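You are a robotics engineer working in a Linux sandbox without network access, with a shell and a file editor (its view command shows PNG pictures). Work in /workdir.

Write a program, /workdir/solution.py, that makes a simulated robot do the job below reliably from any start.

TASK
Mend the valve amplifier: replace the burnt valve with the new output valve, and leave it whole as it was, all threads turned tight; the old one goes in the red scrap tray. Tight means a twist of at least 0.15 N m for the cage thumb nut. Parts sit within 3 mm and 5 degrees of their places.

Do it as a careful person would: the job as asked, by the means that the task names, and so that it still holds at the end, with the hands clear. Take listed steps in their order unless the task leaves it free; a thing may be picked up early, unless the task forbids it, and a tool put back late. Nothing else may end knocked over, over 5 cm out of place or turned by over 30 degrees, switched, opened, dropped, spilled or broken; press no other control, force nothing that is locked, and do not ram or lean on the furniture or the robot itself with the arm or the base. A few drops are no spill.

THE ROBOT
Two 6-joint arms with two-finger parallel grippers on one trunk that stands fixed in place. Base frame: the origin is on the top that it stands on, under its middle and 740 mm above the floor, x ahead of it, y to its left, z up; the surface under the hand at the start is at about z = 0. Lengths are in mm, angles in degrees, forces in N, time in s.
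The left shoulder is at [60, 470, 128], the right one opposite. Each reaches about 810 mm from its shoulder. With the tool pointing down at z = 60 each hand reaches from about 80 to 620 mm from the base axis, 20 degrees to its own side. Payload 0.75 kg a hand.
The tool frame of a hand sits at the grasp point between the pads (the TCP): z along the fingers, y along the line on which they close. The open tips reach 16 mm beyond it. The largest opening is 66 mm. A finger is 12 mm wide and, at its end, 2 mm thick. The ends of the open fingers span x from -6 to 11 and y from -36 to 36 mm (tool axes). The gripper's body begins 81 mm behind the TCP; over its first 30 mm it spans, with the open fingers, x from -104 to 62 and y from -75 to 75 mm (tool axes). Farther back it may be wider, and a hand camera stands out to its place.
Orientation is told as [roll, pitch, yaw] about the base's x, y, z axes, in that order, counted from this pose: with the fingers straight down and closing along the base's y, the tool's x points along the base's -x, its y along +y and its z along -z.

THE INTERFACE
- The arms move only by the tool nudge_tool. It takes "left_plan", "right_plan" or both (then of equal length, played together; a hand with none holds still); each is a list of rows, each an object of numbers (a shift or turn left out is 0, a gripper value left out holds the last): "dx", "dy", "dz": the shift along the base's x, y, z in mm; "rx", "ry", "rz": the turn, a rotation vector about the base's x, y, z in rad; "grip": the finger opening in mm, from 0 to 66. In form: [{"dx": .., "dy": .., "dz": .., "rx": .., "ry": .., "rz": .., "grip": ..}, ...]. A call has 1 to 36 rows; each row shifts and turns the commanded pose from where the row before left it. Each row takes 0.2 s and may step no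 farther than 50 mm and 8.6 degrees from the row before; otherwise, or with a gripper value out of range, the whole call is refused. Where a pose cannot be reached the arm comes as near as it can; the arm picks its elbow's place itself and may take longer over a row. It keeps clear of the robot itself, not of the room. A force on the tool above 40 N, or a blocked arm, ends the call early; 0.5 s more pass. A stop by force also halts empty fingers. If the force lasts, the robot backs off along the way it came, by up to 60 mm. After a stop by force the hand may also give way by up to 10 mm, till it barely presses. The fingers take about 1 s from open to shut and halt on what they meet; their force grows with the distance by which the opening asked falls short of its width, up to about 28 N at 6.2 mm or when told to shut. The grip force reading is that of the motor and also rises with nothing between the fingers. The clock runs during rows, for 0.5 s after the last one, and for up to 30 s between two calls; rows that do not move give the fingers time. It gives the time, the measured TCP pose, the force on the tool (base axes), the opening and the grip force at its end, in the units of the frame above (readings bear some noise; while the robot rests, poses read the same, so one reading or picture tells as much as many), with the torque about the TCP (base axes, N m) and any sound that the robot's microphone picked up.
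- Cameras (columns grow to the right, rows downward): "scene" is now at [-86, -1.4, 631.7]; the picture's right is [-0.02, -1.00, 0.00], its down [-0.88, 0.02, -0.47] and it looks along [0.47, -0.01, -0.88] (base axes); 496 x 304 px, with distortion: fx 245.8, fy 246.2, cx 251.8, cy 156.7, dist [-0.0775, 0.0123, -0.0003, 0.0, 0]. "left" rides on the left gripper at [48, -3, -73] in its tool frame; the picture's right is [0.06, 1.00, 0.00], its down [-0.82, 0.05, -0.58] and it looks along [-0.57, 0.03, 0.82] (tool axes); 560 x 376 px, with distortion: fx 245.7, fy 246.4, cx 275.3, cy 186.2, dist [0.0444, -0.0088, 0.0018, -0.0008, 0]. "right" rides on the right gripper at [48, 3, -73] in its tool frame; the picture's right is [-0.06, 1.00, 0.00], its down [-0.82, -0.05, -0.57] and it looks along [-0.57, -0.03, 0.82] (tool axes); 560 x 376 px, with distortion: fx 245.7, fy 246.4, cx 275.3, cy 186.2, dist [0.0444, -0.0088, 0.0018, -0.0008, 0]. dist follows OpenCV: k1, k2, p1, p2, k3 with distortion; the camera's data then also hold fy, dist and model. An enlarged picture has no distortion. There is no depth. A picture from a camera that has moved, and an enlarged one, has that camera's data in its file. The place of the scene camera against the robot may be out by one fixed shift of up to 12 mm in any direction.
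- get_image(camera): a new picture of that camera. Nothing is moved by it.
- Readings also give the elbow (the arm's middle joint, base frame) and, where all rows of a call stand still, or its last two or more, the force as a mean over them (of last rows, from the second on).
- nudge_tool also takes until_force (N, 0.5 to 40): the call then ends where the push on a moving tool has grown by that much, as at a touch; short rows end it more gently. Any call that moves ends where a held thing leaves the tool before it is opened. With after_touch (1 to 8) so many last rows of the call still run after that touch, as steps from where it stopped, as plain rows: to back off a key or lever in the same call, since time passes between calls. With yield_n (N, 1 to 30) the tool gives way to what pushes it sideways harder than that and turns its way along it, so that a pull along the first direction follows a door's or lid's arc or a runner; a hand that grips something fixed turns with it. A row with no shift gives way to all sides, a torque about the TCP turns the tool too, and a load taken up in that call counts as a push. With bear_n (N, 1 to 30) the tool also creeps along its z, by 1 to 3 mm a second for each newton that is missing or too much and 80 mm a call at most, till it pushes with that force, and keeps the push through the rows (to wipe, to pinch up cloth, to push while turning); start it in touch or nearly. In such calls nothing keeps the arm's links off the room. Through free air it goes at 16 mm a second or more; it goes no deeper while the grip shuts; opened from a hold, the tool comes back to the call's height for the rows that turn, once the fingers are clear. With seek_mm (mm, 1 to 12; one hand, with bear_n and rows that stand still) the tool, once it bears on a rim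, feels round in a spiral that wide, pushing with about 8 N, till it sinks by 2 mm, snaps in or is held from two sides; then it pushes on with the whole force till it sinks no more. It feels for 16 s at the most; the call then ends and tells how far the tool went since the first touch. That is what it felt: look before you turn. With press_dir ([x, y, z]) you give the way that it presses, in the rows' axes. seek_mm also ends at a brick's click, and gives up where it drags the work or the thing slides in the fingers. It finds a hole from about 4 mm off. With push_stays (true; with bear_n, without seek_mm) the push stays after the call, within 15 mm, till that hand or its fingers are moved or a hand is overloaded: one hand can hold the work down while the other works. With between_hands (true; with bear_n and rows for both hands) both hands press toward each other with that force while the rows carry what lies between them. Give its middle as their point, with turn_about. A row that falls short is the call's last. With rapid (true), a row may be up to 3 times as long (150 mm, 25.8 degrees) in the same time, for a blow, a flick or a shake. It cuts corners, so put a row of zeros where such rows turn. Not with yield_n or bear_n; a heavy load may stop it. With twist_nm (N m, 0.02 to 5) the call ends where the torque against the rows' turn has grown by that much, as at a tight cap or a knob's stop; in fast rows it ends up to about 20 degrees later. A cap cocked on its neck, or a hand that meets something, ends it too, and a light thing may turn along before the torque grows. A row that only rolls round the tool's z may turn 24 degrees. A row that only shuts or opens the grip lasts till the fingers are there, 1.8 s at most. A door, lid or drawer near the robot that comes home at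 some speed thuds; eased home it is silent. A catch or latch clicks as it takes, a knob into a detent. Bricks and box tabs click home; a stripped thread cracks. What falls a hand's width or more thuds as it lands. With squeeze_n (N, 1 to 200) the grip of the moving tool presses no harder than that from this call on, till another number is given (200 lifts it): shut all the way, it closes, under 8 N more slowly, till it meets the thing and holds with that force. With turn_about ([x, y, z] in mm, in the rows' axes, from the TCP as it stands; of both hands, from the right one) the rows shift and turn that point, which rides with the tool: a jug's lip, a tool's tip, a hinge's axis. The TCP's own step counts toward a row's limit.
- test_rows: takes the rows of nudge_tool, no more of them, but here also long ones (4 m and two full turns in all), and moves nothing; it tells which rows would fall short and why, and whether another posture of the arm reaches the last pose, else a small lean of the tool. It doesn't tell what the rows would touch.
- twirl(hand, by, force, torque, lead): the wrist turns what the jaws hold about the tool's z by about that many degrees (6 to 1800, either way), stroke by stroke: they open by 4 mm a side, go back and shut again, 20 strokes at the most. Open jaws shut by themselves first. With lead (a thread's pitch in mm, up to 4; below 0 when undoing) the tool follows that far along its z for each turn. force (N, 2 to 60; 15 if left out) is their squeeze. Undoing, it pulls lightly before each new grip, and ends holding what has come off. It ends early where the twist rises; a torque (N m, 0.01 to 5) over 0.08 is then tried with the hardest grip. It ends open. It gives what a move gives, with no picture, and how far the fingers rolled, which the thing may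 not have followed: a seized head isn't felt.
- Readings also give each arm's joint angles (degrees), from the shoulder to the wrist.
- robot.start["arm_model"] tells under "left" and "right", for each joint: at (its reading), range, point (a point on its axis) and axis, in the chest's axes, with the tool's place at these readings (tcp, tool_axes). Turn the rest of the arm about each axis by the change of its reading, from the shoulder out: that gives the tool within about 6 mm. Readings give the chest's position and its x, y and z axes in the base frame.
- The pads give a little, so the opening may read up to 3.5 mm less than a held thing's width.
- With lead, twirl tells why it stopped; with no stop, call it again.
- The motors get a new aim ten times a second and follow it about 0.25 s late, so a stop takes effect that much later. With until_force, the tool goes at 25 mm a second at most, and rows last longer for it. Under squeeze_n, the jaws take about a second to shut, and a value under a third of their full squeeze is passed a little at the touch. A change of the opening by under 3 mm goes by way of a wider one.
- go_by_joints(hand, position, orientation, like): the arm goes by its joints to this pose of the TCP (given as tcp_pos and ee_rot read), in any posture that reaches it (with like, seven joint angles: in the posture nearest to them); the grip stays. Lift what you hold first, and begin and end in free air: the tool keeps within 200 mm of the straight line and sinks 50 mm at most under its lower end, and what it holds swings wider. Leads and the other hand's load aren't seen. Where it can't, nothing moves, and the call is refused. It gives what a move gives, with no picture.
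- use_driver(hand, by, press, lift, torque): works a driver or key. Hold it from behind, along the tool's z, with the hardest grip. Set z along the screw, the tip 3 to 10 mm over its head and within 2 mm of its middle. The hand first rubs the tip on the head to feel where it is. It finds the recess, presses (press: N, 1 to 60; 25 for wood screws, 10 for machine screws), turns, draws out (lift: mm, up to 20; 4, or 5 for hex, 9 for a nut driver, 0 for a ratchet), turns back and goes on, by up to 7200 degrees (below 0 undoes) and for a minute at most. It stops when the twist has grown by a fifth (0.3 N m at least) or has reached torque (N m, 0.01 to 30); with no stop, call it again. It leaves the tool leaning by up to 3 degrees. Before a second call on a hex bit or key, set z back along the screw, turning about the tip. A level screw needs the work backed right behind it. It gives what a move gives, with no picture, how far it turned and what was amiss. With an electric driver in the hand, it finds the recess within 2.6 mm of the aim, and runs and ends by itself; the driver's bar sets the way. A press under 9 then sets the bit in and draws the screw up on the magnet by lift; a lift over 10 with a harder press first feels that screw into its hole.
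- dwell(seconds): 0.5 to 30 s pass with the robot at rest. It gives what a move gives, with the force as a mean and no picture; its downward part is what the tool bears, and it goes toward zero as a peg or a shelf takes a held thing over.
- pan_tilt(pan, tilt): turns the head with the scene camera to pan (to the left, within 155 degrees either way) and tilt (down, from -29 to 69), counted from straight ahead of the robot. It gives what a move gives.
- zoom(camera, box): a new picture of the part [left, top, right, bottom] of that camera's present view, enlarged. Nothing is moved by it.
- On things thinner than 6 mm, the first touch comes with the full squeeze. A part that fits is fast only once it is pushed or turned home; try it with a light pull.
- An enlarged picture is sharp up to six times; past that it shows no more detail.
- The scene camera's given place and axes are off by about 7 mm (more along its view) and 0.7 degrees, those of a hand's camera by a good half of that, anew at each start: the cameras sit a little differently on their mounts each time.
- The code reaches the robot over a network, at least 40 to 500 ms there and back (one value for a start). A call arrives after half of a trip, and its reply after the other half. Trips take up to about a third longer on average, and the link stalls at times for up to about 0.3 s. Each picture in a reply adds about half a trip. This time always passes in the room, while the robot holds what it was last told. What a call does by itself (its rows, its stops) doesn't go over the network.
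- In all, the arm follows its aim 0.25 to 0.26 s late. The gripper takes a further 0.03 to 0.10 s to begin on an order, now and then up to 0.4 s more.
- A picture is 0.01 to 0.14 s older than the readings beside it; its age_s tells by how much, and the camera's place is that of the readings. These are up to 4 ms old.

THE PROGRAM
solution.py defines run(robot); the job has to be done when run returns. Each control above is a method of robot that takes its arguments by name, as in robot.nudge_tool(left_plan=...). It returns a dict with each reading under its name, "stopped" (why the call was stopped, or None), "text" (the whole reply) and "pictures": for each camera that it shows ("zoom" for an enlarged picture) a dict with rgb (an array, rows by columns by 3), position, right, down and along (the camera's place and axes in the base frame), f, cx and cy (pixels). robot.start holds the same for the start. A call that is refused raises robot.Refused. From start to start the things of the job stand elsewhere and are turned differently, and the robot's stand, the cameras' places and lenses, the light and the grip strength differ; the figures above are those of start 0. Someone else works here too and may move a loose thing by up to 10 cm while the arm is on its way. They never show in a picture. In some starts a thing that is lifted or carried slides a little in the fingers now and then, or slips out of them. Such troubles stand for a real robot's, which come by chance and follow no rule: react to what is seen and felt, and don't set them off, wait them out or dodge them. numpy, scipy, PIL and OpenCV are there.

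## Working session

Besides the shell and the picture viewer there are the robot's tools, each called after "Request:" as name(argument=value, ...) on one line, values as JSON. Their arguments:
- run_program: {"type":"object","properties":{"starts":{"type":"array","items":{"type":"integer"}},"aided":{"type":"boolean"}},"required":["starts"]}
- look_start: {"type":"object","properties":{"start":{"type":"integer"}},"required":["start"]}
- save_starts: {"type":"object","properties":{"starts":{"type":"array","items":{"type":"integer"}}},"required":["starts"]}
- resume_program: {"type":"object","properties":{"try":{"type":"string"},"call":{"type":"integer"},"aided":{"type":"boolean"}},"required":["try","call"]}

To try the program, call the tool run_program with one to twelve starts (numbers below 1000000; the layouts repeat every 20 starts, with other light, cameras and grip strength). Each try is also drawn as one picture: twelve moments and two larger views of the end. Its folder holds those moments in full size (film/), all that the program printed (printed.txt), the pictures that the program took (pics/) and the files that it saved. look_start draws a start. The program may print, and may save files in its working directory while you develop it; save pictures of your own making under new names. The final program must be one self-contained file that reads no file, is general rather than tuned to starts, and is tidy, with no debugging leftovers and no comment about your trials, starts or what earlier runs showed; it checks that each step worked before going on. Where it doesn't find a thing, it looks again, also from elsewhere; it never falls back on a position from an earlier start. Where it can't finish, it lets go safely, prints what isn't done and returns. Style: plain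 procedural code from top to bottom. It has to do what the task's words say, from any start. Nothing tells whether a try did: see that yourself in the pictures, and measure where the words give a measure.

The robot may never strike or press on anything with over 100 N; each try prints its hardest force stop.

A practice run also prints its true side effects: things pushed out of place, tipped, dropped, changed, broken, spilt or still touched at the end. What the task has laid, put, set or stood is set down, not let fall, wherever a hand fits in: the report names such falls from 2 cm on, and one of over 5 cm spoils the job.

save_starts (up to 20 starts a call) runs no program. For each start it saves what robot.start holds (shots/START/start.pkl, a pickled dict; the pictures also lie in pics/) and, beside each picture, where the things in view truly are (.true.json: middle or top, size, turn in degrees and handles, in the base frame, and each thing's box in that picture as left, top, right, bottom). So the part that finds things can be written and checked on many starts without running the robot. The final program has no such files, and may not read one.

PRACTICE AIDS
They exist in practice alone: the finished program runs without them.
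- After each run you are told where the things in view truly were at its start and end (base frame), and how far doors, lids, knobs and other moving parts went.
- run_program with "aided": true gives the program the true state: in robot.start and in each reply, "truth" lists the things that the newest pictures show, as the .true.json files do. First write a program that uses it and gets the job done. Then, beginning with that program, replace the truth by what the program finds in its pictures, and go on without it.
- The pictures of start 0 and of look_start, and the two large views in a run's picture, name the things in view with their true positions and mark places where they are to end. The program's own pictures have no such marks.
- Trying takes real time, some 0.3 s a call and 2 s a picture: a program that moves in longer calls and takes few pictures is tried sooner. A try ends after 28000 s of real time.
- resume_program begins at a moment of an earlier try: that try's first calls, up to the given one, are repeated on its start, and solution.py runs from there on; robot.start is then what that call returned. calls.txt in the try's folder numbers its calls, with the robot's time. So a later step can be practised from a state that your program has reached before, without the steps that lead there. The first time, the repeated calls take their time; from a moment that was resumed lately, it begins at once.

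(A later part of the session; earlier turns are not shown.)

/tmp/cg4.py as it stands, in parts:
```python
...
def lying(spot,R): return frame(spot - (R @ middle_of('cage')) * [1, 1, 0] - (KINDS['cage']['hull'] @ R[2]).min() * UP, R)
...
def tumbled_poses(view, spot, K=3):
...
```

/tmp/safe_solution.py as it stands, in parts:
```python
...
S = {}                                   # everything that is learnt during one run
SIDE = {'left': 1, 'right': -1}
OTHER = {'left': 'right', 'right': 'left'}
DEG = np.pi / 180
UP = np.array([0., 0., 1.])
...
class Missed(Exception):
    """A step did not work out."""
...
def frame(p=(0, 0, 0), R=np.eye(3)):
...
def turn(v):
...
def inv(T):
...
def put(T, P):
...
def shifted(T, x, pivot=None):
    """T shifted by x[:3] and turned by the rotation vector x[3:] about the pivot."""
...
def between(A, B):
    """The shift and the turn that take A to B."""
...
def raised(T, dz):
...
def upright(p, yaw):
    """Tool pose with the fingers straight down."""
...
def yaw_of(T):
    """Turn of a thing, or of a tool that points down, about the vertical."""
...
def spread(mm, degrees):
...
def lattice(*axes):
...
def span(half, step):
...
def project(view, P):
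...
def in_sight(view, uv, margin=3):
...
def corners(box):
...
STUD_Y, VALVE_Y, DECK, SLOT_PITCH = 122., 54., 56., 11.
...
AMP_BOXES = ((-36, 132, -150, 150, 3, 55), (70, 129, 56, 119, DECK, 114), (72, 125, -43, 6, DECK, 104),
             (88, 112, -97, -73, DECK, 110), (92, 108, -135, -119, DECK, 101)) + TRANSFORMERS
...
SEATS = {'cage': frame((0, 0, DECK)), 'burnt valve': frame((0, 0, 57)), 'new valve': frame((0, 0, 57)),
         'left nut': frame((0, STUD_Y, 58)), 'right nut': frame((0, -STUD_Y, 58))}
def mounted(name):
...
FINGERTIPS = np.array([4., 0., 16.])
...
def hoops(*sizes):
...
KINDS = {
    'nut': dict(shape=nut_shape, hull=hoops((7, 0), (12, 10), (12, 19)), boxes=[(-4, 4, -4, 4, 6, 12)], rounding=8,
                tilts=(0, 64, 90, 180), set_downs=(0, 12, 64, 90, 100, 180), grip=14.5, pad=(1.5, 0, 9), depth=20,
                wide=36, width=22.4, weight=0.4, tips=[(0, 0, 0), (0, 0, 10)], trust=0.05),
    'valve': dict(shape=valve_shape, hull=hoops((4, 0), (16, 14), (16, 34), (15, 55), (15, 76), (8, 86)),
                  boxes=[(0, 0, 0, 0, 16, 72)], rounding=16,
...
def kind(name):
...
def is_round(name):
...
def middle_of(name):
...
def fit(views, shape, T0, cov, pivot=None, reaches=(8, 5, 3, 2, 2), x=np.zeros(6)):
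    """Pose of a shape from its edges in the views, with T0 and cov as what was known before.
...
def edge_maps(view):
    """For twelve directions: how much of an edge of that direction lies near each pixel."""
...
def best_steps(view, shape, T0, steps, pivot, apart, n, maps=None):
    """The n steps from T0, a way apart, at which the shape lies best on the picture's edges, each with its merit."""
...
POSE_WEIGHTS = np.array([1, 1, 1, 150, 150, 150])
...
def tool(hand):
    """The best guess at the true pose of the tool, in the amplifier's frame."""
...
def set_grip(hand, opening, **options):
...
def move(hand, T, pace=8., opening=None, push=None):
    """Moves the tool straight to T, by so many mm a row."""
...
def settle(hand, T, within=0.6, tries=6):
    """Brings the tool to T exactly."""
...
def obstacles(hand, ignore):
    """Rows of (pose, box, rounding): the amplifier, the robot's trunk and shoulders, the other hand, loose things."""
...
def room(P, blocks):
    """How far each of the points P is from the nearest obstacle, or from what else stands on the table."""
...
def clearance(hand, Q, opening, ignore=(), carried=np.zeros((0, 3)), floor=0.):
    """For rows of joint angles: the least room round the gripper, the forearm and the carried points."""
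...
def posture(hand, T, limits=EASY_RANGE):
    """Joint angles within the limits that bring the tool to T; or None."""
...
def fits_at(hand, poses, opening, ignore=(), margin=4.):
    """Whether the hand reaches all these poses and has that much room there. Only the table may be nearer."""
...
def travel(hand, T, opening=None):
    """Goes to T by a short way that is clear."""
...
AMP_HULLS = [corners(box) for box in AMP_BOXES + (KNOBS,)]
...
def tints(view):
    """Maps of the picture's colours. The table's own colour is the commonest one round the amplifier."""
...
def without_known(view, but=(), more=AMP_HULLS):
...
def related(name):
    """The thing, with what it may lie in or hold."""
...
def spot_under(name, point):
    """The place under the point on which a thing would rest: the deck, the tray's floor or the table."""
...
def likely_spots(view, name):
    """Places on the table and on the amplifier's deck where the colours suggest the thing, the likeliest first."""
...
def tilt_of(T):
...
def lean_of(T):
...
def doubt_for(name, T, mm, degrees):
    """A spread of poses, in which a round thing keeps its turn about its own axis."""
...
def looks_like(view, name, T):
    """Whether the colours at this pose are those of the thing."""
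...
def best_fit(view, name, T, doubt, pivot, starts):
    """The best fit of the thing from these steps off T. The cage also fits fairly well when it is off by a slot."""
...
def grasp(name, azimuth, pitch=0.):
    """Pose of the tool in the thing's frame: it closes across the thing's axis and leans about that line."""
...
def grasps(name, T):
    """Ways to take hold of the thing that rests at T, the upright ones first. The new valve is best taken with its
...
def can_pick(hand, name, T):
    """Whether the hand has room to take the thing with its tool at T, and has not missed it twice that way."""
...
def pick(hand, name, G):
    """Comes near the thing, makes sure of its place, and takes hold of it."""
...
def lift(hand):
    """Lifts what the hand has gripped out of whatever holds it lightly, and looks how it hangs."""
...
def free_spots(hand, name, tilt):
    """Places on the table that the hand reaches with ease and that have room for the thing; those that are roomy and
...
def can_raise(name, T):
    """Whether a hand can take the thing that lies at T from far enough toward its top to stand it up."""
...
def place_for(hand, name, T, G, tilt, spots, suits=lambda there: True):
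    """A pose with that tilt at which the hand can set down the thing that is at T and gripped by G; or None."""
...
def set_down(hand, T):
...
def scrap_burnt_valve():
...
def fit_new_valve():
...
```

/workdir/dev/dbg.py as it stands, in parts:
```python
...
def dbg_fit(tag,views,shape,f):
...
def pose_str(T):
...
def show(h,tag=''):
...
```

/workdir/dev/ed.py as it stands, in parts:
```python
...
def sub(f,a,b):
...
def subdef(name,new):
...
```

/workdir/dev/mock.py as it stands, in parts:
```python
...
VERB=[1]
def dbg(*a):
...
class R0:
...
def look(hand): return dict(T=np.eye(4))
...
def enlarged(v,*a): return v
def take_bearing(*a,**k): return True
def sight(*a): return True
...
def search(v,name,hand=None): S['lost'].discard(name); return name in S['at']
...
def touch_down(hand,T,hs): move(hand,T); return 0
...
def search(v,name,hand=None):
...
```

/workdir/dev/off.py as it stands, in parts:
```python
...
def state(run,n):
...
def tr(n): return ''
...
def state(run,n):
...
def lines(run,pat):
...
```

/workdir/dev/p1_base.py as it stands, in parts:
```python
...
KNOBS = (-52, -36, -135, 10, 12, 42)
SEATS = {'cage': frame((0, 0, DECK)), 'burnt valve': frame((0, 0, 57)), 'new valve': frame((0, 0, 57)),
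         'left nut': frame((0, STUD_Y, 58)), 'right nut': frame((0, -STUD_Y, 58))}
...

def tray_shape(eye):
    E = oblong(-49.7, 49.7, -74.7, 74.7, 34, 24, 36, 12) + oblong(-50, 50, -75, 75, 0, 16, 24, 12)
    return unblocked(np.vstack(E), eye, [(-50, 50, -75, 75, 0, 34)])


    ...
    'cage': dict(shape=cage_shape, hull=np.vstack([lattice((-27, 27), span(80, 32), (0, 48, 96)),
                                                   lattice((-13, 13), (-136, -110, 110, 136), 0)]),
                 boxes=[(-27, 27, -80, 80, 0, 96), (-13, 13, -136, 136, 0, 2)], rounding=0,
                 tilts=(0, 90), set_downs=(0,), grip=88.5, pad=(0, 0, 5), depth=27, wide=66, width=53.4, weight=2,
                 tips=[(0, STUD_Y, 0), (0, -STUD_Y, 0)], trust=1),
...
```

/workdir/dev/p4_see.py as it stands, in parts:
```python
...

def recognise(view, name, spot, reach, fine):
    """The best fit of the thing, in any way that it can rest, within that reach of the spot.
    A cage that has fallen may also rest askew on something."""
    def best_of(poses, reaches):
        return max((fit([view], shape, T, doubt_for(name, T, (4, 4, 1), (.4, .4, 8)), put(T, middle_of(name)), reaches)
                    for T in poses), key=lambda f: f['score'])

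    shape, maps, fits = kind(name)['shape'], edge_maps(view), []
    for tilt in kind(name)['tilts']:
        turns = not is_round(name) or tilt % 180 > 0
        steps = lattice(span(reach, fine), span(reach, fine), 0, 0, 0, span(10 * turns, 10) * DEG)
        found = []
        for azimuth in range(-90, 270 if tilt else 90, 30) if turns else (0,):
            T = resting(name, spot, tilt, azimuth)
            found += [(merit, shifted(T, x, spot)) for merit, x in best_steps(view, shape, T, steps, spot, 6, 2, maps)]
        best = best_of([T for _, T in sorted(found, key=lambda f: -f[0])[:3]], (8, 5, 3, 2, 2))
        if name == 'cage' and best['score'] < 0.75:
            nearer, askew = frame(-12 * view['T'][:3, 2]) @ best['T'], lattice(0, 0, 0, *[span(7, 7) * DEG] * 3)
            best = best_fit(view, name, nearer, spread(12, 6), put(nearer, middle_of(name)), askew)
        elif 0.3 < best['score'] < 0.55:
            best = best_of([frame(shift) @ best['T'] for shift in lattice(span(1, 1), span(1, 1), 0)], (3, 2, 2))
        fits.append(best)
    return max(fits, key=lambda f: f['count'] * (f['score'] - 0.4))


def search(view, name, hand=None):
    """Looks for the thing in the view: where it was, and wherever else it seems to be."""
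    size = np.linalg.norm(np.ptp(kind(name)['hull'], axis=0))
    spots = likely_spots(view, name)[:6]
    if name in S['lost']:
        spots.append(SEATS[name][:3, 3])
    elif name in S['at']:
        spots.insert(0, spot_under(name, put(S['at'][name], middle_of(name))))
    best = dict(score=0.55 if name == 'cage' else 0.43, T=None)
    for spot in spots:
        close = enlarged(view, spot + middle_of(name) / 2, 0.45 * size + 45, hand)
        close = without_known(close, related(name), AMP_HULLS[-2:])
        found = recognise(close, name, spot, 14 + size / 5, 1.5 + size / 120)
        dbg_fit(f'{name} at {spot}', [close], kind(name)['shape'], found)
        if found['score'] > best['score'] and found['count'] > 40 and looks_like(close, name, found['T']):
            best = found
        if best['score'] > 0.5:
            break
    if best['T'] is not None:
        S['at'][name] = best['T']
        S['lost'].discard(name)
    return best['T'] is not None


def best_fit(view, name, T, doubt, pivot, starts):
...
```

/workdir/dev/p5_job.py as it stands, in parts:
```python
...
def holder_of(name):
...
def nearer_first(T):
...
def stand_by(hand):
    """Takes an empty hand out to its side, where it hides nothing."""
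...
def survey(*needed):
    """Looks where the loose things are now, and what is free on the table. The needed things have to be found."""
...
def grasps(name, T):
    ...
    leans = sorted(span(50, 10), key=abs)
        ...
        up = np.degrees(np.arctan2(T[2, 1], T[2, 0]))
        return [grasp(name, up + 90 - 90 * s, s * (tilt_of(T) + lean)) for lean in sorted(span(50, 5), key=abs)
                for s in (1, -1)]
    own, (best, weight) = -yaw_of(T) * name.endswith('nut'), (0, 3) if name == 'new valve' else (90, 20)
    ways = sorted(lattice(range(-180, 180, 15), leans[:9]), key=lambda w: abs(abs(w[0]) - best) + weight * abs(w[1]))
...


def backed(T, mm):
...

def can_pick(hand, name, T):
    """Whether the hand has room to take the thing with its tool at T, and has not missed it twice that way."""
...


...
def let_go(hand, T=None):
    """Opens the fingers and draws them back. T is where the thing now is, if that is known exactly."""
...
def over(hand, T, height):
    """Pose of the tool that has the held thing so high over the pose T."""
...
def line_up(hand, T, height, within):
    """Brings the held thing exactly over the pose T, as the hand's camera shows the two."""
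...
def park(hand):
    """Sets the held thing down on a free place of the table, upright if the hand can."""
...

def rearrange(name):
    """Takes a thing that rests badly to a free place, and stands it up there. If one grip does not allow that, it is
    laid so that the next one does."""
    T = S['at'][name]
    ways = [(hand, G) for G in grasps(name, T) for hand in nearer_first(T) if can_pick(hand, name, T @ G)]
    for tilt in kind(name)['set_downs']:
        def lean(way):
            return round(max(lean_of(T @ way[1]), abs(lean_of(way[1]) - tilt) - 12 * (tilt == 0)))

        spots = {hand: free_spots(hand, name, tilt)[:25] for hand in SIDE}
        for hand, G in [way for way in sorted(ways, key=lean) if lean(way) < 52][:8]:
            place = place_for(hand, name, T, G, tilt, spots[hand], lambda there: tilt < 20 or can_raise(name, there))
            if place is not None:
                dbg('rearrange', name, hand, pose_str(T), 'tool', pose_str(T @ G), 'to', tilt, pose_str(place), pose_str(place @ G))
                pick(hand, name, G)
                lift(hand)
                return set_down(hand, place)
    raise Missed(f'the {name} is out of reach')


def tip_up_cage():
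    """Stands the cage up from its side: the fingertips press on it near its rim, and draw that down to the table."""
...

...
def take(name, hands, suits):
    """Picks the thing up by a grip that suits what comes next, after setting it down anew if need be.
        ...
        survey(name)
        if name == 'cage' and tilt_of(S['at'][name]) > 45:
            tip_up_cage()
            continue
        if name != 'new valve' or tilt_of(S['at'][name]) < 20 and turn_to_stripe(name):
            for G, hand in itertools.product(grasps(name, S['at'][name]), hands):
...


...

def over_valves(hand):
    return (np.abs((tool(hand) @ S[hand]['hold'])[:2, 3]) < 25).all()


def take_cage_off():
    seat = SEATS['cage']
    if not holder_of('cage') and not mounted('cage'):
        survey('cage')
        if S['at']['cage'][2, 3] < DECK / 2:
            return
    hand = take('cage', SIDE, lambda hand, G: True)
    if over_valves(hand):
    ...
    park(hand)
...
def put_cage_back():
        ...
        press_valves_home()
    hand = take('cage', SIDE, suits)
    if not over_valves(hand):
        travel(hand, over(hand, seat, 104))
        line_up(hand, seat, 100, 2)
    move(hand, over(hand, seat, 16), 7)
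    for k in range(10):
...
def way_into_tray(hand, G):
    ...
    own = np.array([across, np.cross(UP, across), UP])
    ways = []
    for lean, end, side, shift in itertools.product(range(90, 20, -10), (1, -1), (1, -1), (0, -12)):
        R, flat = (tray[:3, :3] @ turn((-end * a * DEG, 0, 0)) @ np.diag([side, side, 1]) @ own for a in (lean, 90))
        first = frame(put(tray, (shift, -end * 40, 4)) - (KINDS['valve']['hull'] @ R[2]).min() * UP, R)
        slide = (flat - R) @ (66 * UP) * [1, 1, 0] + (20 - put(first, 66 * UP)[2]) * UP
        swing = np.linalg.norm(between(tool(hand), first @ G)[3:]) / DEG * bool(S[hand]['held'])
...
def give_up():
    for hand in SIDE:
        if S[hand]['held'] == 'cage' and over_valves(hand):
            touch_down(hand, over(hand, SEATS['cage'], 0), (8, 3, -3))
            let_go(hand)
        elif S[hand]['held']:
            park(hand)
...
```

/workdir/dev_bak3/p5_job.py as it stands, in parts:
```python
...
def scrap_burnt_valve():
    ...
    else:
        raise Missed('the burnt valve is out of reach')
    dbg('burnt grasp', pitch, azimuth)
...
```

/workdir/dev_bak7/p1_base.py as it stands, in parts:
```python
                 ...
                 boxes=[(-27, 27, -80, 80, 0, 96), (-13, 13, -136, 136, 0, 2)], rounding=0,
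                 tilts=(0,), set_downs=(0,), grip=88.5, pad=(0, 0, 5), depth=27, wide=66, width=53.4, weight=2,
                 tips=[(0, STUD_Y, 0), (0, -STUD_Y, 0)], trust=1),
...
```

```bash
cd /workdir; cat > /tmp/e1.py <<'E'
import glob; exec(open('/workdir/dev/ed.py').read())
sub(1,"""lattice((-13, 13), (-136, -110, 110, 136), 0)]),""","""lattice(0, (-80, 80), (0, 48)),
                                                   lattice((-13, 13), (-136, -110, 110, 136), 0)]),""")
sub(1,"tilts=(0, 90), set_downs=(0,), grip=88.5","tilts=(0,), set_downs=(0,), grip=88.5")
sub(1,'''def tray_shape(eye):''','''CAGE_SOLIDS = np.array([corners(box) for s in (1, -1) for box in (
    (-27, 27, 0, 80 * s, 81, 96), (26 * s, 27 * s, -80, 80, 0, 8), (-27, 27, 79 * s, 80 * s, 0, 8),
    (-13, 13, 80 * s, 136 * s, 0, 1))])


def tray_shape(eye):''')
subdef('resting','''def lying(name, spot, R):
    """Pose of a thing that is turned by R and rests on a level surface, with its middle over the spot."""
    return frame(spot - (R @ middle_of(name)) * [1, 1, 0] - (kind(name)['hull'] @ R[2]).min() * UP, R)


def resting(name, spot, tilt=0., azimuth=0.):
    return lying(name, spot, turn(UP * azimuth * DEG) @ turn((0, tilt * DEG, 0)))
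''')
subdef('recognise','''def tumbled_poses(view, spot):
    """The poses near the spot, at any tilt, in which the cage's lid, rim and ears best match what is dark."""
    def small(image):
        return cv2.GaussianBlur(cv2.resize(image, None, fx=1 / 3, fy=1 / 3, interpolation=cv2.INTER_AREA), (0, 0), 1)

    def match(place, R):
        T = lying('cage', place, R)
        uv, middle = project(view, put(T, CAGE_SOLIDS)), put(T, middle_of('cage'))
        corner, size = uv.min((0, 1)) - 20, np.ptp(uv, axis=(0, 1))[::-1].astype(int) + 40
        model = np.zeros(np.minimum(size, view['hidden'].shape), np.float32)
        for part in (uv - corner).round().astype(np.int32):
            cv2.fillConvexPoly(model, cv2.convexHull(part), 1)
        model = small(model) - cv2.GaussianBlur(small(model), (0, 0), 3.5)
        _, merit, _, at = cv2.minMaxLoc(cv2.matchTemplate(dark, model / (np.linalg.norm(model) + 1), cv2.TM_CCORR))
        pixels = project(view, middle + np.eye(3)[:2]) - project(view, middle)
        shift = np.linalg.lstsq(pixels.T, 3 * (np.array(at) - 30) - corner, rcond=None)[0]
        return merit * (np.linalg.norm(shift) < 130), place + np.r_[shift, 0], R

    shoulders = [put(inv(S['amp']), hoops((125, 0), (90, 60)) + (60, y, 0)) for y in (-470, 470)]
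    hidden = without_known(view, ['cage'], AMP_HULLS[1:] + shoulders)['hidden']
    dark = np.pad(small((tints(view)['cage'] & ~hidden).astype(np.float32)), 30)
    turns = Rot.from_euler('ZXY', lattice(range(-90, 90, 12), span(36, 12), range(-180, 180, 15)), degrees=True)
    found = [match(spot, R) for R in turns.as_matrix()]
    for n, step in ((30, 6), (10, 3), (5, 2)):
        found = [max((match(place, turn(v * DEG) @ R) for v in lattice(*[span(step, step)] * 3)), key=lambda f: f[0])
                 for _, place, R in sorted(found, key=lambda f: -f[0])[:n]]
    return [lying('cage', place, R) for _, place, R in found]


def recognise(view, name, spot, reach, fine):
    """The best fit of the thing, in any way that it can rest, within that reach of the spot."""
    def best_of(poses, reaches):
        return max((fit([view], shape, T, doubt_for(name, T, (4, 4, 1), (.4, .4, 8)), put(T, middle_of(name)), reaches)
                    for T in poses), key=lambda f: f['score'])

    shape, maps, fits = kind(name)['shape'], edge_maps(view), []
    for tilt in kind(name)['tilts']:
        turns = not is_round(name) or tilt % 180 > 0
        steps = lattice(span(reach, fine), span(reach, fine), 0, 0, 0, span(10 * turns, 10) * DEG)
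        found = []
        for azimuth in range(-90, 270 if tilt else 90, 30) if turns else (0,):
            T = resting(name, spot, tilt, azimuth)
            found += [(merit, shifted(T, x, spot)) for merit, x in best_steps(view, shape, T, steps, spot, 6, 2, maps)]
        best = best_of([T for _, T in sorted(found, key=lambda f: -f[0])[:3]], (8, 5, 3, 2, 2))
        if name == 'cage' and best['score'] < 0.78:
            poses = tumbled_poses(view, spot) + [frame(-far * view['T'][:3, 2]) @ best['T'] for far in (0, 12)]
            best = max((best_fit(view, name, T, spread(8, 5), put(T, middle_of(name)), [np.zeros(6)]) for T in poses),
                       key=lambda f: f['score'] * min(f['count'], 180))
        elif 0.3 < best['score'] < 0.55:
            best = best_of([frame(shift) @ best['T'] for shift in lattice(span(1, 1), span(1, 1), 0)], (3, 2, 2))
        fits.append(best)
    return max(fits, key=lambda f: f['count'] * (f['score'] - 0.4))
''')
subdef('search','''def search(view, name, hand=None):
    """Looks for the thing in the view: where it was, and wherever else it seems to be."""
    size = np.linalg.norm(np.ptp(kind(name)['hull'], axis=0))
    spots = likely_spots(view, name)[:6] + [SEATS.get(name, np.eye(4))[:3, 3]] * (name in S['lost'])
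    if name in S['at']:
        spots.insert(name in S['lost'], spot_under(name, put(S['at'][name], middle_of(name))))
    (least, enough, fewest), best = (0.55, 0.72, 120) if name == 'cage' else (0.43, 0.5, 40), dict(score=0, T=None)
    for spot in spots:
        close = enlarged(view, spot + middle_of(name) / 2, 0.45 * size + 45, hand)
        rays = (lattice(*map(range, close['hidden'].shape))[:, ::-1] - close['c']) / close['f']
        uv = project(view, put(view['T'], np.c_[rays, np.ones(len(rays))]))
        close['hidden'] = ~in_sight(view, uv, -99).reshape(close['hidden'].shape)
        close = without_known(close, related(name), AMP_HULLS[-2:])
        found = recognise(close, name, spot, 14 + size / 5, 1.5 + size / 120)
        dbg_fit(f'{name} at {spot}', [close], kind(name)['shape'], found)
        if found['score'] > max(best['score'], least) and found['count'] > fewest:
            best = found if looks_like(close, name, found['T']) else best
        if best['score'] > enough:
            break
    if best['T'] is not None:
        S['at'][name] = best['T']
        S['lost'].discard(name)
    return best['T'] is not None
''')
subdef('tip_up_cage','''def reach_for_cage(hand, G, opening):
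    """Brings the tool just short of the pose G in the cage's frame, as the hand's camera shows the cage."""
    stand_by(OTHER[hand])
    travel(hand, backed(S['at']['cage'] @ G, 50), opening)
    view = look(hand)
    take_bearing(hand, view)
    sight(hand, view, 'cage', 12)
    settle(hand, backed(S['at']['cage'] @ G, 25), 2)
    return S['at']['cage'] @ G


def cage_room(poses):
    """The least room round the cage at each of these poses. A nut just gives way to it."""
    P = np.array([put(T, KINDS['cage']['hull']) for T in poses])
    return np.min([room(P, obstacles(hand, ['cage', 'left nut', 'right nut'])).min(1) for hand in SIDE], 0)


def tipped(T, P, degrees):
    """The pose P of the tool, after its fingertips have tipped the lying cage at T over its rim by that much."""
    tip, pivot = put(P, FINGERTIPS), put(T, (27, 0, 0)) * [1, 1, 0]
    return frame(pivot + turn(-T[:3, 1] * [1, 1, 0] * degrees * DEG) @ (tip - pivot) - tip) @ P


def way_to_tip(T):
    """A hand that can tip up the cage that lies at T, and its tool's pose in the cage's frame; or None."""
    standing = T @ frame((27, 0, -27), turn((0, -90 * DEG, 0)))
    if abs(tilt_of(T) - 90) > 10 or T[2, 3] > 38 or cage_room([standing])[0] < 2:
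        return None
    for lean, side, hand in itertools.product((35, 25, 45, 15), (0, 180), nearer_first(T)):
        G = frame((-27, 0, 10), turn((0, -(90 + lean) * DEG, 0))) @ upright(np.zeros(3), side) @ frame(-FINGERTIPS)
        last = tipped(T, T @ G, 75)
        if fits_at(hand, [T @ G, backed(T @ G, 50), last, backed(last, 40)], 40, ['cage']):
            return hand, G
    return None


def tip_up_cage(hand, G):
    """Stands the cage up from its side: the fingertips press on it near its rim, and draw that down to the table."""
    first = reach_for_cage(hand, G, 40)
    settle(hand, raised(first, 12), 2)
    touch_down(hand, first, (4, 0))
    for _ in range(20):
        if put(tool(hand), FINGERTIPS)[2] > 18:
            move(hand, tipped(S['at']['cage'], tool(hand), 3), push=6)
            show(hand, 'tipping')
    move(hand, backed(tool(hand), 40), 5, push=0)


def drag_cage(T):
    """Pinches an ear of the cage, and draws it to where it lies flat and can be tipped up."""
    pinches = [(hand, frame((-9, y, 1), turn(UP * lean * DEG) @ turn((0, -90 * DEG, 0))) @ upright(np.zeros(3), side))
               for lean in (0, 15, -15, 30, -30, 45, -45) for y in (114, -114) for side in (90, -90) for hand in SIDE]
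    pinches = [(hand, G) for hand, G in pinches if fits_at(hand, [T @ G, backed(T @ G, 50)], 26, ['cage'])]
    flat = resting('cage', put(T, middle_of('cage')) * [1, 1, 0], 90, yaw_of(T))
    tight = min(cage_room([T])[0], 0) - 4
    for shift in sorted(lattice(span(180, 20), span(180, 20), 0), key=np.linalg.norm):
        on_the_way = [frame(k * shift + 4 * UP) @ T for k in np.linspace(0, 1, 12)]
        there = frame(shift) @ flat
        if cage_room([there])[0] < 15 or cage_room(on_the_way).min() < tight or not way_to_tip(there):
            continue
        for hand, G in pinches:
            poses = [P @ G for P in on_the_way[::3] + [there]]
            if fits_at(hand, poses + [backed(there @ G, 40)], 26, ['cage']):
                dbg('drag', hand, pose_str(T @ G), shift)
                move(hand, reach_for_cage(hand, G, 26), 5)
                set_grip(hand, 0, squeeze_n=200)
                show(hand, 'pinched')
                for P in (raised(tool(hand), 4), on_the_way[-1] @ G, there @ G):
                    move(hand, P, 4, push=0)
                    show(hand, 'dragged')
                set_grip(hand, 26)
                return move(hand, backed(tool(hand), 40))
    raise Missed('the cage lies out of reach')


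def topple_cage(T):
    """Pushes the cage from its lid over on to its side, the way that has more room."""
    def on_side(s):
        return T @ frame((123 * s, 0, 69), turn((0, -90 * s * DEG, 0)))

    for s in sorted((1, -1), key=lambda s: -cage_room([on_side(s)])[0]):
        for lean, side, hand in itertools.product((0, 20, -20, 40, -40), (90, -90), nearer_first(T)):
            G = frame((-45 * s, 0, 0), turn(((180 + lean) * DEG, 0, 0))) @ upright(np.zeros(3), side)
            push = frame(T[:3, 0] * [1, 1, 0] * 80 * s)
            if fits_at(hand, [T @ G, backed(T @ G, 50), push @ T @ G, backed(push @ T @ G, 50)], 3, ['cage']):
                dbg('topple', hand, pose_str(T @ G), s)
                move(hand, reach_for_cage(hand, G, 3), 5)
                move(hand, push @ tool(hand), 3, push=0)
                return move(hand, backed(tool(hand), 50))
    raise Missed('the cage lies out of reach')


def right_cage():
    """Takes one step toward standing up a cage that has tumbled."""
    T = S['at']['cage'] = S['at']['cage'] @ frame(R=turn(UP * np.pi * (S['at']['cage'][2, 0] > 0)))
    way = way_to_tip(T)
    dbg('right cage', pose_str(T), tilt_of(T), way and way[0], tr('valve cage'))
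    if way:
        tip_up_cage(*way)
    elif tilt_of(T) > 150:
        topple_cage(T)
    else:
        drag_cage(T)
    S['lost'].add('cage')
''')
sub(5,"""        if name == 'cage' and tilt_of(S['at'][name]) > 45:
            tip_up_cage()
            continue
""","")
sub(5,"""        rearrange(name)
    raise Missed(f'there is no good""","""        if name == 'cage' and tilt_of(S['at'][name]) > 35:
            right_cage()
        else:
            rearrange(name)
    raise Missed(f'there is no good""")
subdef('over_valves','''def at_valves(T):
    return (np.abs(put(T, KINDS['cage']['hull'])[:, :2]) < (60, 100)).all(1).any()


def take_cage(suits):
    """Picks the cage up, and lifts it straight off the valves if it is round them or on them."""
    hand = take('cage', SIDE, suits)
    T = tool(hand) @ S[hand]['hold']
    if at_valves(T):
        move(hand, raised(tool(hand), DECK + 104 - T[2, 3]), 8)
    return hand
''')
subdef('take_cage_off','''def take_cage_off():
    if not holder_of('cage') and not mounted('cage'):
        survey('cage')
        if not at_valves(S['at']['cage']):
            return
    park(take_cage(lambda hand, G: True))
''')
sub(5,"""    hand = take('cage', SIDE, suits)
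    if not over_valves(hand):
        travel(hand, over(hand, seat, 104))
        line_up(hand, seat, 100, 2)
""","""    hand = take_cage(suits)
    travel(hand, over(hand, seat, 104))
    line_up(hand, seat, 100, 2)
""")
sub(5,"""        if S[hand]['held'] == 'cage' and over_valves(hand):
            touch_down(hand, over(hand, SEATS['cage'], 0), (8, 3, -3))
            let_go(hand)
""","""        if S[hand]['held'] == 'cage':
            take_cage_off()
""")
E
python3 /tmp/e1.py; cat dev/ed.py; cat dev/mock.py | head -60; grep -n "def grasps" -A16 dev/p5_job.py | head -5
```

```text
import re
def sub(f,a,b):
    f=glob.glob(f'/workdir/dev/p{f}_*.py')[0]
    s=open(f).read(); assert s.count(a)==1,(f,a,s.count(a)); open(f,'w').write(s.replace(a,b))
def subdef(name,new):
    for f in glob.glob('/workdir/dev/p[0-9]_*.py'):
        s=open(f).read(); m=re.search(r'^def '+name+r'\(.*?(?=^def |^# |^[A-Z_][A-Z_, ]* = |\Z)',s,re.S|re.M)
        if m:
            open(f,'w').write((s[:m.start()]+(new.strip('\n')+'\n\n\n' if new else '')+s[m.end():]).rstrip('\n')+'\n'); return
    assert 0,name
import glob
# planning test with ideal arms and ideal eyes
exec(open('/workdir/dev/off.py').read())
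VERB=[1]
def dbg(*a):
    if VERB[0] and isinstance(a[0],str) and a[0] not in('settled','touched','survey') and (VERB[0]>1 or a[0]!='travel'): print(*[f'{x:.2f}' if isinstance(x,(float,np.floating)) else x for x in a])
class R0:
    class Refused(Exception): pass
def near_thing(hand):
    for n,T in S['at'].items():
        if n!='tray' and np.linalg.norm(put(T,kind(n)['grip']*UP)-put(tool(hand),kind(n)['pad']))<9: return n
def setgap(hand,o):
    if o is None: return
    n=S[hand]['held'] or near_thing(hand)
    S['now'][hand+'_finger_gap']=kind(n)['width'] if o==0 and n else o
def play(plans,**k):
    for h,p in plans.items():
        rows_of(h,p)
        for a,o in p: setgap(h,o)
        S['now'][h+'_ft_torque']=[0,0,.4 if S[h]['nut_height']<0.2 else .1]
def follow(hand,Q,opening=None,push=None):
    S[hand]['q']=Q[-1]; S[hand]['aim']=Q[-1]; setgap(hand,opening)
    if push and push<0:
        if S[hand]['held'] and not (S[hand]['held'].endswith('nut') and tool(hand)[2,3]>60) or not S[hand]['held']:
            S[hand]['q']=solve(hand,raised(tool(hand),3),Q[-1])
        else: S[hand]['q']=solve(hand,raised(tool(hand),-3),Q[-1])
def call(name,**a):
    if name=='go_by_joints': S[a['hand']]['q']=np.array(a['like'])[JOINTS]*DEG
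def look(hand): return dict(T=np.eye(4))
def scene_view(): return dict(T=inv(S['amp'])@frame((-86,0,630)))
def enlarged(v,*a): return v
def take_bearing(*a,**k): return True
def sight(*a): return True
def check_hold(*a): return True
def calibrate_camera(h): return True
def find_amp(): pass
def map_table(v): pass
def search(v,name,hand=None): S['lost'].discard(name); return name in S['at']
def find_stripe(v,T): return T
def touch_down(hand,T,hs): move(hand,T); return 0
def fresh():
    state('018_start7',19); S['robot']=R0
def search(v,name,hand=None):
    S['lost'].discard(name)
    if name in S['at'] and is_round(name):
        T=S['at'][name]; t=tilt_of(T); best=min(kind(name)['tilts'],key=lambda a:abs(a-t))
        if abs(best-t)>3:
            ax=np.cross(UP,T[:3,2]); ax/=np.linalg.norm(ax); m=put(T,middle_of(name))
            T=shifted(T,np.r_[0,0,0,ax*(best-t)*DEG],m); T[2,3]-=put(T,kind(name)['hull'])[:,2].min(); S['at'][name]=T
    return name in S['at']
def check_stripe(h): pass
_src=open('/workdir/dev/p4_see.py').read()
exec(_src[_src.index('def map_table'):_src.index('def clutter_distance')].replace('def map_table','def real_map'))
def from_run(run,n=None):
    L=logs(run)[0]
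    n=n or [k for k,l in lines(run,'STEP undoing')][0]
    m=[i+1 for i,(nm,a,r) in enumerate(L[:n]) if nm=='get_image' and a['camera']=='scene'][-1]
    state(run,n); S['robot']=R0
    real_map(placed(make_view(L[m-1][2]['pictures']['scene']),S['scene_fix']))
56:def grasps(name, T):
57-    """Ways to take hold of the thing that rests at T, the upright ones first. The new valve is best taken with its
58-    stripe toward the camera, and the other things across the row of valves."""
59-    leans = sorted(span(50, 10), key=abs)
60-    if not is_round(name):
```

```bash
cd /workdir; cat > /tmp/e2.py <<'E'
import glob; exec(open('/workdir/dev/ed.py').read())
sub(5,"""    P = np.array([put(T, KINDS['cage']['hull']) for T in poses])
    return np.min([room(P, obstacles(hand, ['cage', 'left nut', 'right nut'])).min(1) for hand in SIDE], 0)
""","""    P = np.array([put(T, KINDS['cage']['hull']) for T in poses])
    return room(P, obstacles('left', ['cage', 'left nut', 'right nut'])).min(1)
""")
E
python3 /tmp/e2.py; cat > /tmp/t2.py <<'E'
exec(open('/workdir/dev/off.py').read())
for r in ('037_start409','037_start415','037_start418'):
    n=lines(r,'burnt valve is out of reach')[0][0]; state(r,n); name='burnt valve'; T=S['at'][name]; print(r,pose_str(T),tilt_of(T),put(T,43*UP),T[:3,2])
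    for down in (-8,0,13,26,42):
      out=[]
      for wide in (42,36,33):
        best=(-99,)
        for G in grasps(name,T):
            G=frame(-down*UP)@G
            for hand in SIDE:
                P=T@G; c=[]
                for Q in (P,backed(P,36),raised(P,45)):
                    q=posture(hand,Q)
                    c.append(-99 if q is None else clearance(hand,q,wide,[name],floor=-3)[0])
                if min(c)>best[0]: best=(round(min(c),1),hand,round(lean_of(P)))
        out.append(best)
      print('  down',down,*out)
E
python3 /tmp/t2.py
```

```text
037_start409 [-58.93 -59.66  17.4 ] tilt [84.62 24.52] yaw 106.1 91.89701335708645 [-70.82 -18.36  15.97] [-0.28  0.96 -0.03]
  down -8 (np.float64(-1.1), 'left', 20) (np.float64(-2.3), 'left', 20) (np.float64(-3.3), 'left', 20)
  down 0 (np.float64(-3.5), 'left', 20) (np.float64(-3.5), 'left', 20) (np.float64(-3.5), 'left', 20)
  down 13 (np.float64(-10.6), 'left', 25) (np.float64(-10.6), 'left', 25) (np.float64(-10.6), 'left', 25)
  down 26 (np.float64(-11.5), 'left', 20) (np.float64(-11.5), 'left', 20) (np.float64(-11.5), 'left', 20)
  down 42 (np.float64(-12.1), 'left', 30) (np.float64(-11.3), 'right', 25) (np.float64(-10.9), 'right', 25)
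037_start415 [ -3.45 -80.08  73.52] tilt [-18.31 -86.  ] yaw -12.0 92.0705685278271 [ 38.59 -89.    71.97] [ 0.98 -0.21 -0.04]
  down -8 (np.float64(0.4), 'left', 0) (np.float64(3.3), 'left', 0) (np.float64(4.0), 'right', 5)
  down 0 (np.float64(3.4), 'left', 10) (np.float64(4.0), 'right', 10) (np.float64(4.6), 'right', 10)
  down 13 (np.float64(6.9), 'left', 10) (np.float64(8.4), 'left', 0) (np.float64(8.6), 'right', 0)
  down 26 (np.float64(8.7), 'right', 15) (np.float64(8.7), 'right', 15) (np.float64(8.7), 'right', 15)
  down 42 (np.float64(5.3), 'right', 20) (np.float64(5.6), 'right', 20) (np.float64(5.9), 'left', 20)
037_start418 [  78.2  -159.09   73.52] tilt [85.93 19.1 ] yaw 102.5 91.96947500812392 [  68.91 -117.14   72.05] [-0.22  0.98 -0.03]
  down -8 (np.float64(-2.6), 'left', 15) (np.float64(-3.0), 'left', 15) (np.float64(-3.3), 'left', 15)
  down 0 (np.float64(-2.2), 'right', 30) (np.float64(-1.6), 'right', 30) (np.float64(-0.9), 'right', 30)
  down 13 (np.float64(0.3), 'right', 5) (np.float64(2.6), 'right', 5) (np.float64(2.2), 'right', 5)
  down 26 (np.float64(-1.1), 'right', 25) (np.float64(-0.6), 'left', 0) (np.float64(0.4), 'right', 5)
  down 42 (np.float64(-4.1), 'right', 15) (np.float64(-3.4), 'left', 30) (np.float64(-2.0), 'left', 20)
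```

```bash
cd /workdir; cat > /tmp/e3.py <<'E'
import glob; exec(open('/workdir/dev/ed.py').read())
sub(5,"""        return [grasp(name, up + 90 - 90 * s, s * (tilt_of(T) + lean)) for lean in sorted(span(50, 5), key=abs)
                for s in (1, -1)]
""","""        return [frame(-lower * UP) @ grasp(name, up + 90 - 90 * s, s * (tilt_of(T) + lean))
                for lower in ((0, 13, 26) if name.endswith('valve') else (0,))
                for lean in sorted(span(50, 5), key=abs) for s in (1, -1)]
""")
subdef('can_pick','''def can_pick(hand, name, T, margin=4.):
    """Whether the hand has room to take the thing with its tool at T, and has not missed it twice that way."""
    misses = sum(h == hand and np.linalg.norm(between(T, M) * POSE_WEIGHTS) < 20 for h, M in S['misses'])
    poses = [T, backed(T, kind(name)['depth']), raised(T, 45)]
    return misses < 2 and fits_at(hand, poses, kind(name)['wide'], [name], margin)
''')
subdef('rearrange','''def rearrange(name):
    """Takes a thing that rests badly to a free place, and stands it up there. If one grip does not allow that, it is
    laid so that the next one does. Where there is no other way, the fingers may brush past something."""
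    T = S['at'][name]
    for margin, tilt in itertools.product((4, 0, -4), kind(name)['set_downs']):
        def lean(way):
            return round(max(lean_of(T @ way[1]), abs(lean_of(way[1]) - tilt) - 12 * (tilt == 0)))

        spots = {hand: free_spots(hand, name, tilt)[:25] for hand in SIDE}
        ways = sorted(((hand, G) for G in grasps(name, T) for hand in nearer_first(T)), key=lean)
        ways = ((hand, G) for hand, G in ways if lean((hand, G)) < 52 and can_pick(hand, name, T @ G, margin))
        for hand, G in itertools.islice(ways, 16):
            place = place_for(hand, name, T, G, tilt, spots[hand], lambda there: tilt < 20 or can_raise(name, there))
            if place is not None:
                dbg('rearrange', name, hand, margin, pose_str(T), 'tool', pose_str(T @ G), 'to', tilt, pose_str(place), pose_str(place @ G))
                pick(hand, name, G)
                lift(hand)
                return set_down(hand, place)
    raise Missed(f'the {name} is out of reach')
''')
sub(5,"""    ways = []
    for lean, end, side, shift in""","""    ways, grip = [], put(G, KINDS['valve']['pad'])[2] * UP
    for lean, end, side, shift in""")
sub(5,"""slide = (flat - R) @ (66 * UP) * [1, 1, 0] + (20 - put(first, 66 * UP)[2]) * UP""","""slide = (flat - R) @ grip * [1, 1, 0] + (20 - put(first, grip)[2]) * UP""")
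E
python3 /tmp/e3.py; sed -n 60,200p dev/mock.py; cat > /tmp/t3.py <<'E'
exec(open('/workdir/dev/mock.py').read())
for r in ('037_start409','037_start415','037_start418'):
    n=lines(r,'burnt valve is out of reach')[0][0]; state(r,n); S['robot']=R0; print('==',r); t=time.time()
    try: scrap_burnt_valve(); print('ok')
    except Missed as e: print('MISSED',e)
    print(round(time.time()-t))
E
python3 /tmp/t3.py | cut -c1-260
```

```text
== 037_start409
rearrange burnt valve left -4 [-58.93 -59.66  17.4 ] tilt [84.62 24.52] yaw 106.1 tool [-77.55   5.    23.24] tilt [-19.22  -5.53] yaw -73.9 to 92 [-114.78  142.51   17.64] tilt [43.87 76.29] yaw 150.0 [-173.07  176.16   23.37] tilt [-10.05 -17.41] yaw -30.0
rearrange burnt valve left 4 [-114.78  142.51   17.64] tilt [43.87 76.29] yaw 150.0 tool [-152.86  164.5    23.34] tilt [-20.   -34.64] yaw -30.0 to 0 [-72. 132.   0.] tilt [0. 0.] yaw -29.8 [-78.26 135.61  43.74] tilt [-26.   -45.03] yaw 150.0
MISSED the fingers did not get the burnt valve
32
== 037_start415
take burnt valve right [ 46.9  -90.76  79.61] tilt [-0.  0.] yaw 168.0
MISSED the fingers did not get the burnt valve
5
== 037_start418
rearrange burnt valve right 0 [  78.2  -159.09   73.52] tilt [85.93 19.1 ] yaw 102.5 tool [  66.42 -105.91   79.7 ] tilt [-0.  0.] yaw 102.5 to 92 [-157.49  -65.22   17.64] tilt [ 76.24 -43.94] yaw 60.0 [-130.25  -18.04   23.79] tilt [-0.03  0.02] yaw 60.0
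MISSED the fingers did not get the burnt valve
15
```

```bash
cd /workdir; python3 - <<'E'
s=open('/workdir/dev/mock.py').read()
s=s.replace("np.linalg.norm(put(T,kind(n)['grip']*UP)-put(tool(hand),kind(n)['pad']))<9","min(np.linalg.norm(put(T,(kind(n)['grip']-d)*UP)-put(tool(hand),kind(n)['pad'])) for d in (0,13,26))<9")
open('/workdir/dev/mock.py','w').write(s)
E
cat >> /tmp/t3.py <<'E'
r='033_start318'; print([l[:230] for n,l in lines(r,'rearrange')]); n=lines(r,'STEP fitting')[0][0]; state(r,n); S['robot']=R0
try: fit_new_valve()
except Missed as e: print(e)
E
python3 /tmp/t3.py | cut -c1-260
cat > /tmp/t4.py <<'E'
exec(open('/workdir/dev/mock.py').read())
VERB[0]=0
rng=np.random.default_rng(int(sys.argv[1]))
def lyingR(c,R): return lying('cage',c,R)
ok=0;N=0
for r in ('037_start402','037_start404','037_start417','037_start409','037_start415'):
  n=lines(r,'STEP taking the cage')[0][0]
  for k in range(6):
    state(r,n); S['robot']=R0
    for h in SIDE: stand_by(h)
    while 1:
        kind_=rng.choice(['side','side','prop','top'])
        yaw=rng.choice([rng.uniform(-25,25),rng.uniform(-90,90)])
        a={'side':(0,rng.choice([90,-90])),'prop':(rng.uniform(-14,-8),rng.choice([110,-110])),'top':(0,180)}[kind_]
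        R=Rot.from_euler('ZXY',[yaw,*a],degrees=True).as_matrix(); c=np.array([rng.uniform(-120,120),rng.uniform(150,380),0]); T=lyingR(c,R)
        rm=cage_room([T])[0]
        if rm>-1 and (kind_!='prop' or rm<5 and room(put(T,KINDS['cage']['hull']),[(np.eye(4),AMP_BOXES[0],0)]).min()<5): break
    S['at']['cage']=T; t=time.time(); log=[]
    def dbg(*a):
        if a[0] in('drag','topple','tip'): log.append(a)
    try:
        for i in range(4):
            T=S['at']['cage']; log.clear(); S['lost'].discard('cage')
            if tilt_of(T)<10: break
            right_cage(); T=S['at']['cage']
            if not log: S['at']['cage']=T@frame((27,0,-27),turn((0,-90*DEG,0))); print('tip',end=' ')
            elif log[0][0]=='drag': S['at']['cage']=frame(log[0][3])@resting('cage',put(T,middle_of('cage'))*[1,1,0],90,yaw_of(T)); print('drag',log[0][1],log[0][3],end=' ')
            else: s=log[0][3]; S['at']['cage']=T@frame((123*s,0,69),turn((0,-90*s*DEG,0))); print('topple',end=' ')
            for h in SIDE: stand_by(h)
        S['lost'].discard('cage'); h=take_cage(lambda hand,G: True); res='OK'; ok+=1
    except Missed as e: res=str(e)
    N+=1; print('|',r[-3:],kind_,c.round(),round(yaw),a[1],res,round(time.time()-t))
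print(ok,N)
E
timeout 560 python3 /tmp/t4.py 1
```

```text
== 037_start409
rearrange burnt valve left -4 [-58.93 -59.66  17.4 ] tilt [84.62 24.52] yaw 106.1 tool [-77.55   5.    23.24] tilt [-19.22  -5.53] yaw -73.9 to 92 [-114.78  142.51   17.64] tilt [43.87 76.29] yaw 150.0 [-173.07  176.16   23.37] tilt [-10.05 -17.41] yaw -30.0
rearrange burnt valve left 4 [-114.78  142.51   17.64] tilt [43.87 76.29] yaw 150.0 tool [-152.86  164.5    23.34] tilt [-20.   -34.64] yaw -30.0 to 0 [-72. 132.   0.] tilt [0. 0.] yaw -29.8 [-78.26 135.61  43.74] tilt [-26.   -45.03] yaw 150.0
take burnt valve right [-73.34 129.66  73.68] tilt [ 26.03 -14.91] yaw 60.2

ok
55
== 037_start415
take burnt valve right [ 46.9  -90.76  79.61] tilt [-0.  0.] yaw 168.0

ok
6
== 037_start418
rearrange burnt valve right 0 [  78.2  -159.09   73.52] tilt [85.93 19.1 ] yaw 102.5 tool [  66.42 -105.91   79.7 ] tilt [-0.  0.] yaw 102.5 to 92 [-157.49  -65.22   17.64] tilt [ 76.24 -43.94] yaw 60.0 [-130.25  -18.04   23.79] tilt [-0.03  0.02] yaw 60.0
take burnt valve right [-125.26   -9.39   23.34] tilt [-0. -0.] yaw -120.0

ok
20
['[158] rearrange new valve right [-141.06 -203.73   17.58] tilt [87.04 13.6 ] yaw 98.9 tool [-150.82 -141.39   23.01] tilt [9.88 1.55] yaw -81.1 to 92 [-98.78 -33.49  17.64] tilt [44.02 76.2 ] yaw 150.0 [-153.44   -1.93   22.96] ti', '[190] rearrange new valv
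rearrange new valve left 4 [-141.08 -203.74   17.58] tilt [87.05 13.57] yaw 98.9 tool [-149.02 -152.89   23.82] tilt [-0. -0.] yaw -81.1 to 92 [-173.49   -1.22   17.64] tilt [ 76.2  -44.02] yaw 60.0 [-147.75   43.37   23.8 ] tilt [-0.08  0.05] yaw -120.0
rearrange new valve left 4 [-173.49   -1.22   17.64] tilt [ 76.2  -44.02] yaw 60.0 tool [-138.83   58.82   22.75] tilt [-30.31  17.5 ] yaw -120.0 to 0 [-120.   36.    0.] tilt [0. 0.] yaw -0.0 [-127.53   36.     69.1 ] tilt [ -0. -57.] yaw 180.0
valve [-120.   36.   -0.] tilt [-0.  0.] yaw -0.0 
take new valve left [-118.5   36.    74. ] tilt [-0.  0.] yaw -0.0

above -0.00 1 
topple tip | 402 top [ 34. 346.   0.] 5 180 OK 3
drag left [60. 40.  0.] tip | 402 side [ 73. 372.   0.] -39 90 OK 1
topple tip | 402 top [ 32. 336.   0.] 11 180 OK 3
drag left [180.  40.   0.] tip | 402 side [ 18. 373.   0.] -15 90 OK 4
topple drag left [-40.  40.   0.] tip | 402 top [ 74. 331.   0.] -20 180 OK 4
tip | 402 side [ 79. 337.   0.] -83 -90 OK 0
drag left [80. 60.  0.] tip | 404 side [ 32. 238.   0.] -61 90 OK 1
topple tip | 404 top [ 63. 313.   0.] 23 180 OK 1
topple tip | 404 top [ 93. 319.   0.] 11 180 OK 4
| 404 side [ 53. 282.   0.] 72 90 the cage lies out of reach 2
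topple drag left [ 0. 60.  0.] tip | 404 top [104. 286.   0.] 3 180 OK 5
topple tip | 404 top [ 26. 342.   0.] 13 180 OK 2
tip | 417 side [ 94. 375.   0.] -69 -90 OK 0
| 417 top [-51. 316.   0.] -37 180 the cage lies out of reach 0
tip | 417 side [-17. 214.   0.] 78 -90 OK 0
tip | 417 side [ 65. 312.   0.] 55 -90 OK 0
topple drag left [-80.  80.   0.] tip | 417 top [-111.  160.    0.] -33 180 OK 2
topple drag left [-120.   20.    0.] tip | 417 top [-101.  182.    0.] -20 180 OK 2
topple | 409 top [-40. 228.   0.] -57 180 the cage lies out of reach 2
topple | 409 top [ 93. 266.   0.] -88 180 the cage lies out of reach 3
drag left [60. 40.  0.] tip | 409 prop [ 62. 312.   0.] -89 -110 OK 2
| 409 side [-77. 216.   0.] 76 -90 the cage lies out of reach 1
| 409 side [-40. 283.   0.] -83 -90 the cage lies out of reach 3
topple drag left [ 20. 100.   0.] tip | 409 top [ 77. 340.   0.] -69 180 OK 3
topple | 415 top [ 31. 230.   0.] 82 180 the cage lies out of reach 1
topple drag left [-60. 100.   0.] tip | 415 top [ 66. 331.   0.] 23 180 OK 6
| 415 side [-33. 201.   0.] -38 90 the cage lies out of reach 1
| 415 side [ 73. 300.   0.] -13 90 the cage lies out of reach 2
| 415 side [-94. 187.   0.] 90 -90 the cage lies out of reach 1
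topple drag left [-80.  80.   0.] tip | 415 top [109. 363.   0.] 24 180 OK 7
20 30
```

```bash
cd /workdir; cat > /tmp/e4.py <<'E'
import glob; exec(open('/workdir/dev/ed.py').read())
sub(5,"""        ways = sorted(((hand, G) for G in grasps(name, T) for hand in nearer_first(T)), key=lean)
""","""        ways = [(hand, G) for G in grasps(name, T) for hand in nearer_first(T)]
        ways.sort(key=lambda way: round(lean(way) - put(way[1], kind(name)['pad'])[2] - 0.25))
""")
E
python3 /tmp/e4.py; cat > /tmp/t5.py <<'E'
exec(open('/workdir/dev/mock.py').read())
VERB[0]=0
for r,c,yaw,roll in (('404',(53,282),72,90),('409',(-77,216),76,-90),('409',(-40,283),-83,-90),('415',(-33,201),-38,90),('415',(73,300),-13,90),('415',(-94,187),90,-90)):
    r='037_start'+r; n=lines(r,'STEP taking the cage')[0][0]; state(r,n); S['robot']=R0
    for h in SIDE: stand_by(h)
    T=lying('cage',np.r_[c,0.],Rot.from_euler('ZXY',[yaw,0,roll],degrees=True).as_matrix()); T=S['at']['cage']=T@frame(R=turn(UP*np.pi*(T[2,0]>0)))
    pin=[(hand,lean,y,side, frame((-9, y, 1), turn(UP * lean * DEG) @ turn((0, -90 * DEG, 0))) @ upright(np.zeros(3), side)) for lean in (0, 15, -15, 30, -30, 45, -45) for y in (114, -114) for side in (90, -90) for hand in SIDE]
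    ok=[p[:4] for p in pin if fits_at(p[0],[T@p[4],backed(T@p[4],50)],26,['cage'])]
    flat=T; a=b=d=0; tight=min(cage_room([T])[0],0)-4
    for shift in lattice(span(180,20),span(180,20),0):
        there=frame(shift)@flat
        if cage_room([there])[0]<15: continue
        a+=1
        if cage_room([frame(k * shift + 4 * UP) @ T for k in np.linspace(0, 1, 12)]).min()<tight: continue
        b+=1
        if way_to_tip(there): d+=1
    print(r,S['amp'][:2,3].round(),c,yaw,'lid toward',T[:2,2].round(1),'pinches',len(ok),ok[:2],'roomy',a,'way',b,'tip',d,'standing room',cage_room([T @ frame((27, 0, -27), turn((0, -90 * DEG, 0)))]))
E
python3 /tmp/t5.py
```

```text
037_start404 [220. 103.] (53, 282) 72 lid toward [0.3 1. ] pinches 0 [] roomy 23 way 23 tip 14 standing room [0.]
037_start409 [152.  47.] (-77, 216) 76 lid toward [-0.2 -1. ] pinches 5 [('left', 0, 114, 90), ('left', 0, 114, -90)] roomy 6 way 6 tip 0 standing room [-5.92]
037_start409 [152.  47.] (-40, 283) -83 lid toward [-0.1  1. ] pinches 15 [('left', 0, 114, 90), ('left', 0, 114, -90)] roomy 48 way 37 tip 0 standing room [30.73]
037_start415 [151. 100.] (-33, 201) -38 lid toward [ 0.8 -0.6] pinches 5 [('left', 0, -114, 90), ('left', 0, -114, -90)] roomy 13 way 13 tip 0 standing room [-44.75]
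037_start415 [151. 100.] (73, 300) -13 lid toward [ 1.  -0.2] pinches 5 [('left', 15, -114, 90), ('left', -30, 114, 90)] roomy 36 way 36 tip 1 standing room [-21.08]
037_start415 [151. 100.] (-94, 187) 90 lid toward [-0. -1.] pinches 8 [('left', 15, -114, 90), ('left', 15, -114, -90)] roomy 0 way 0 tip 0 standing room [-13.79]
```

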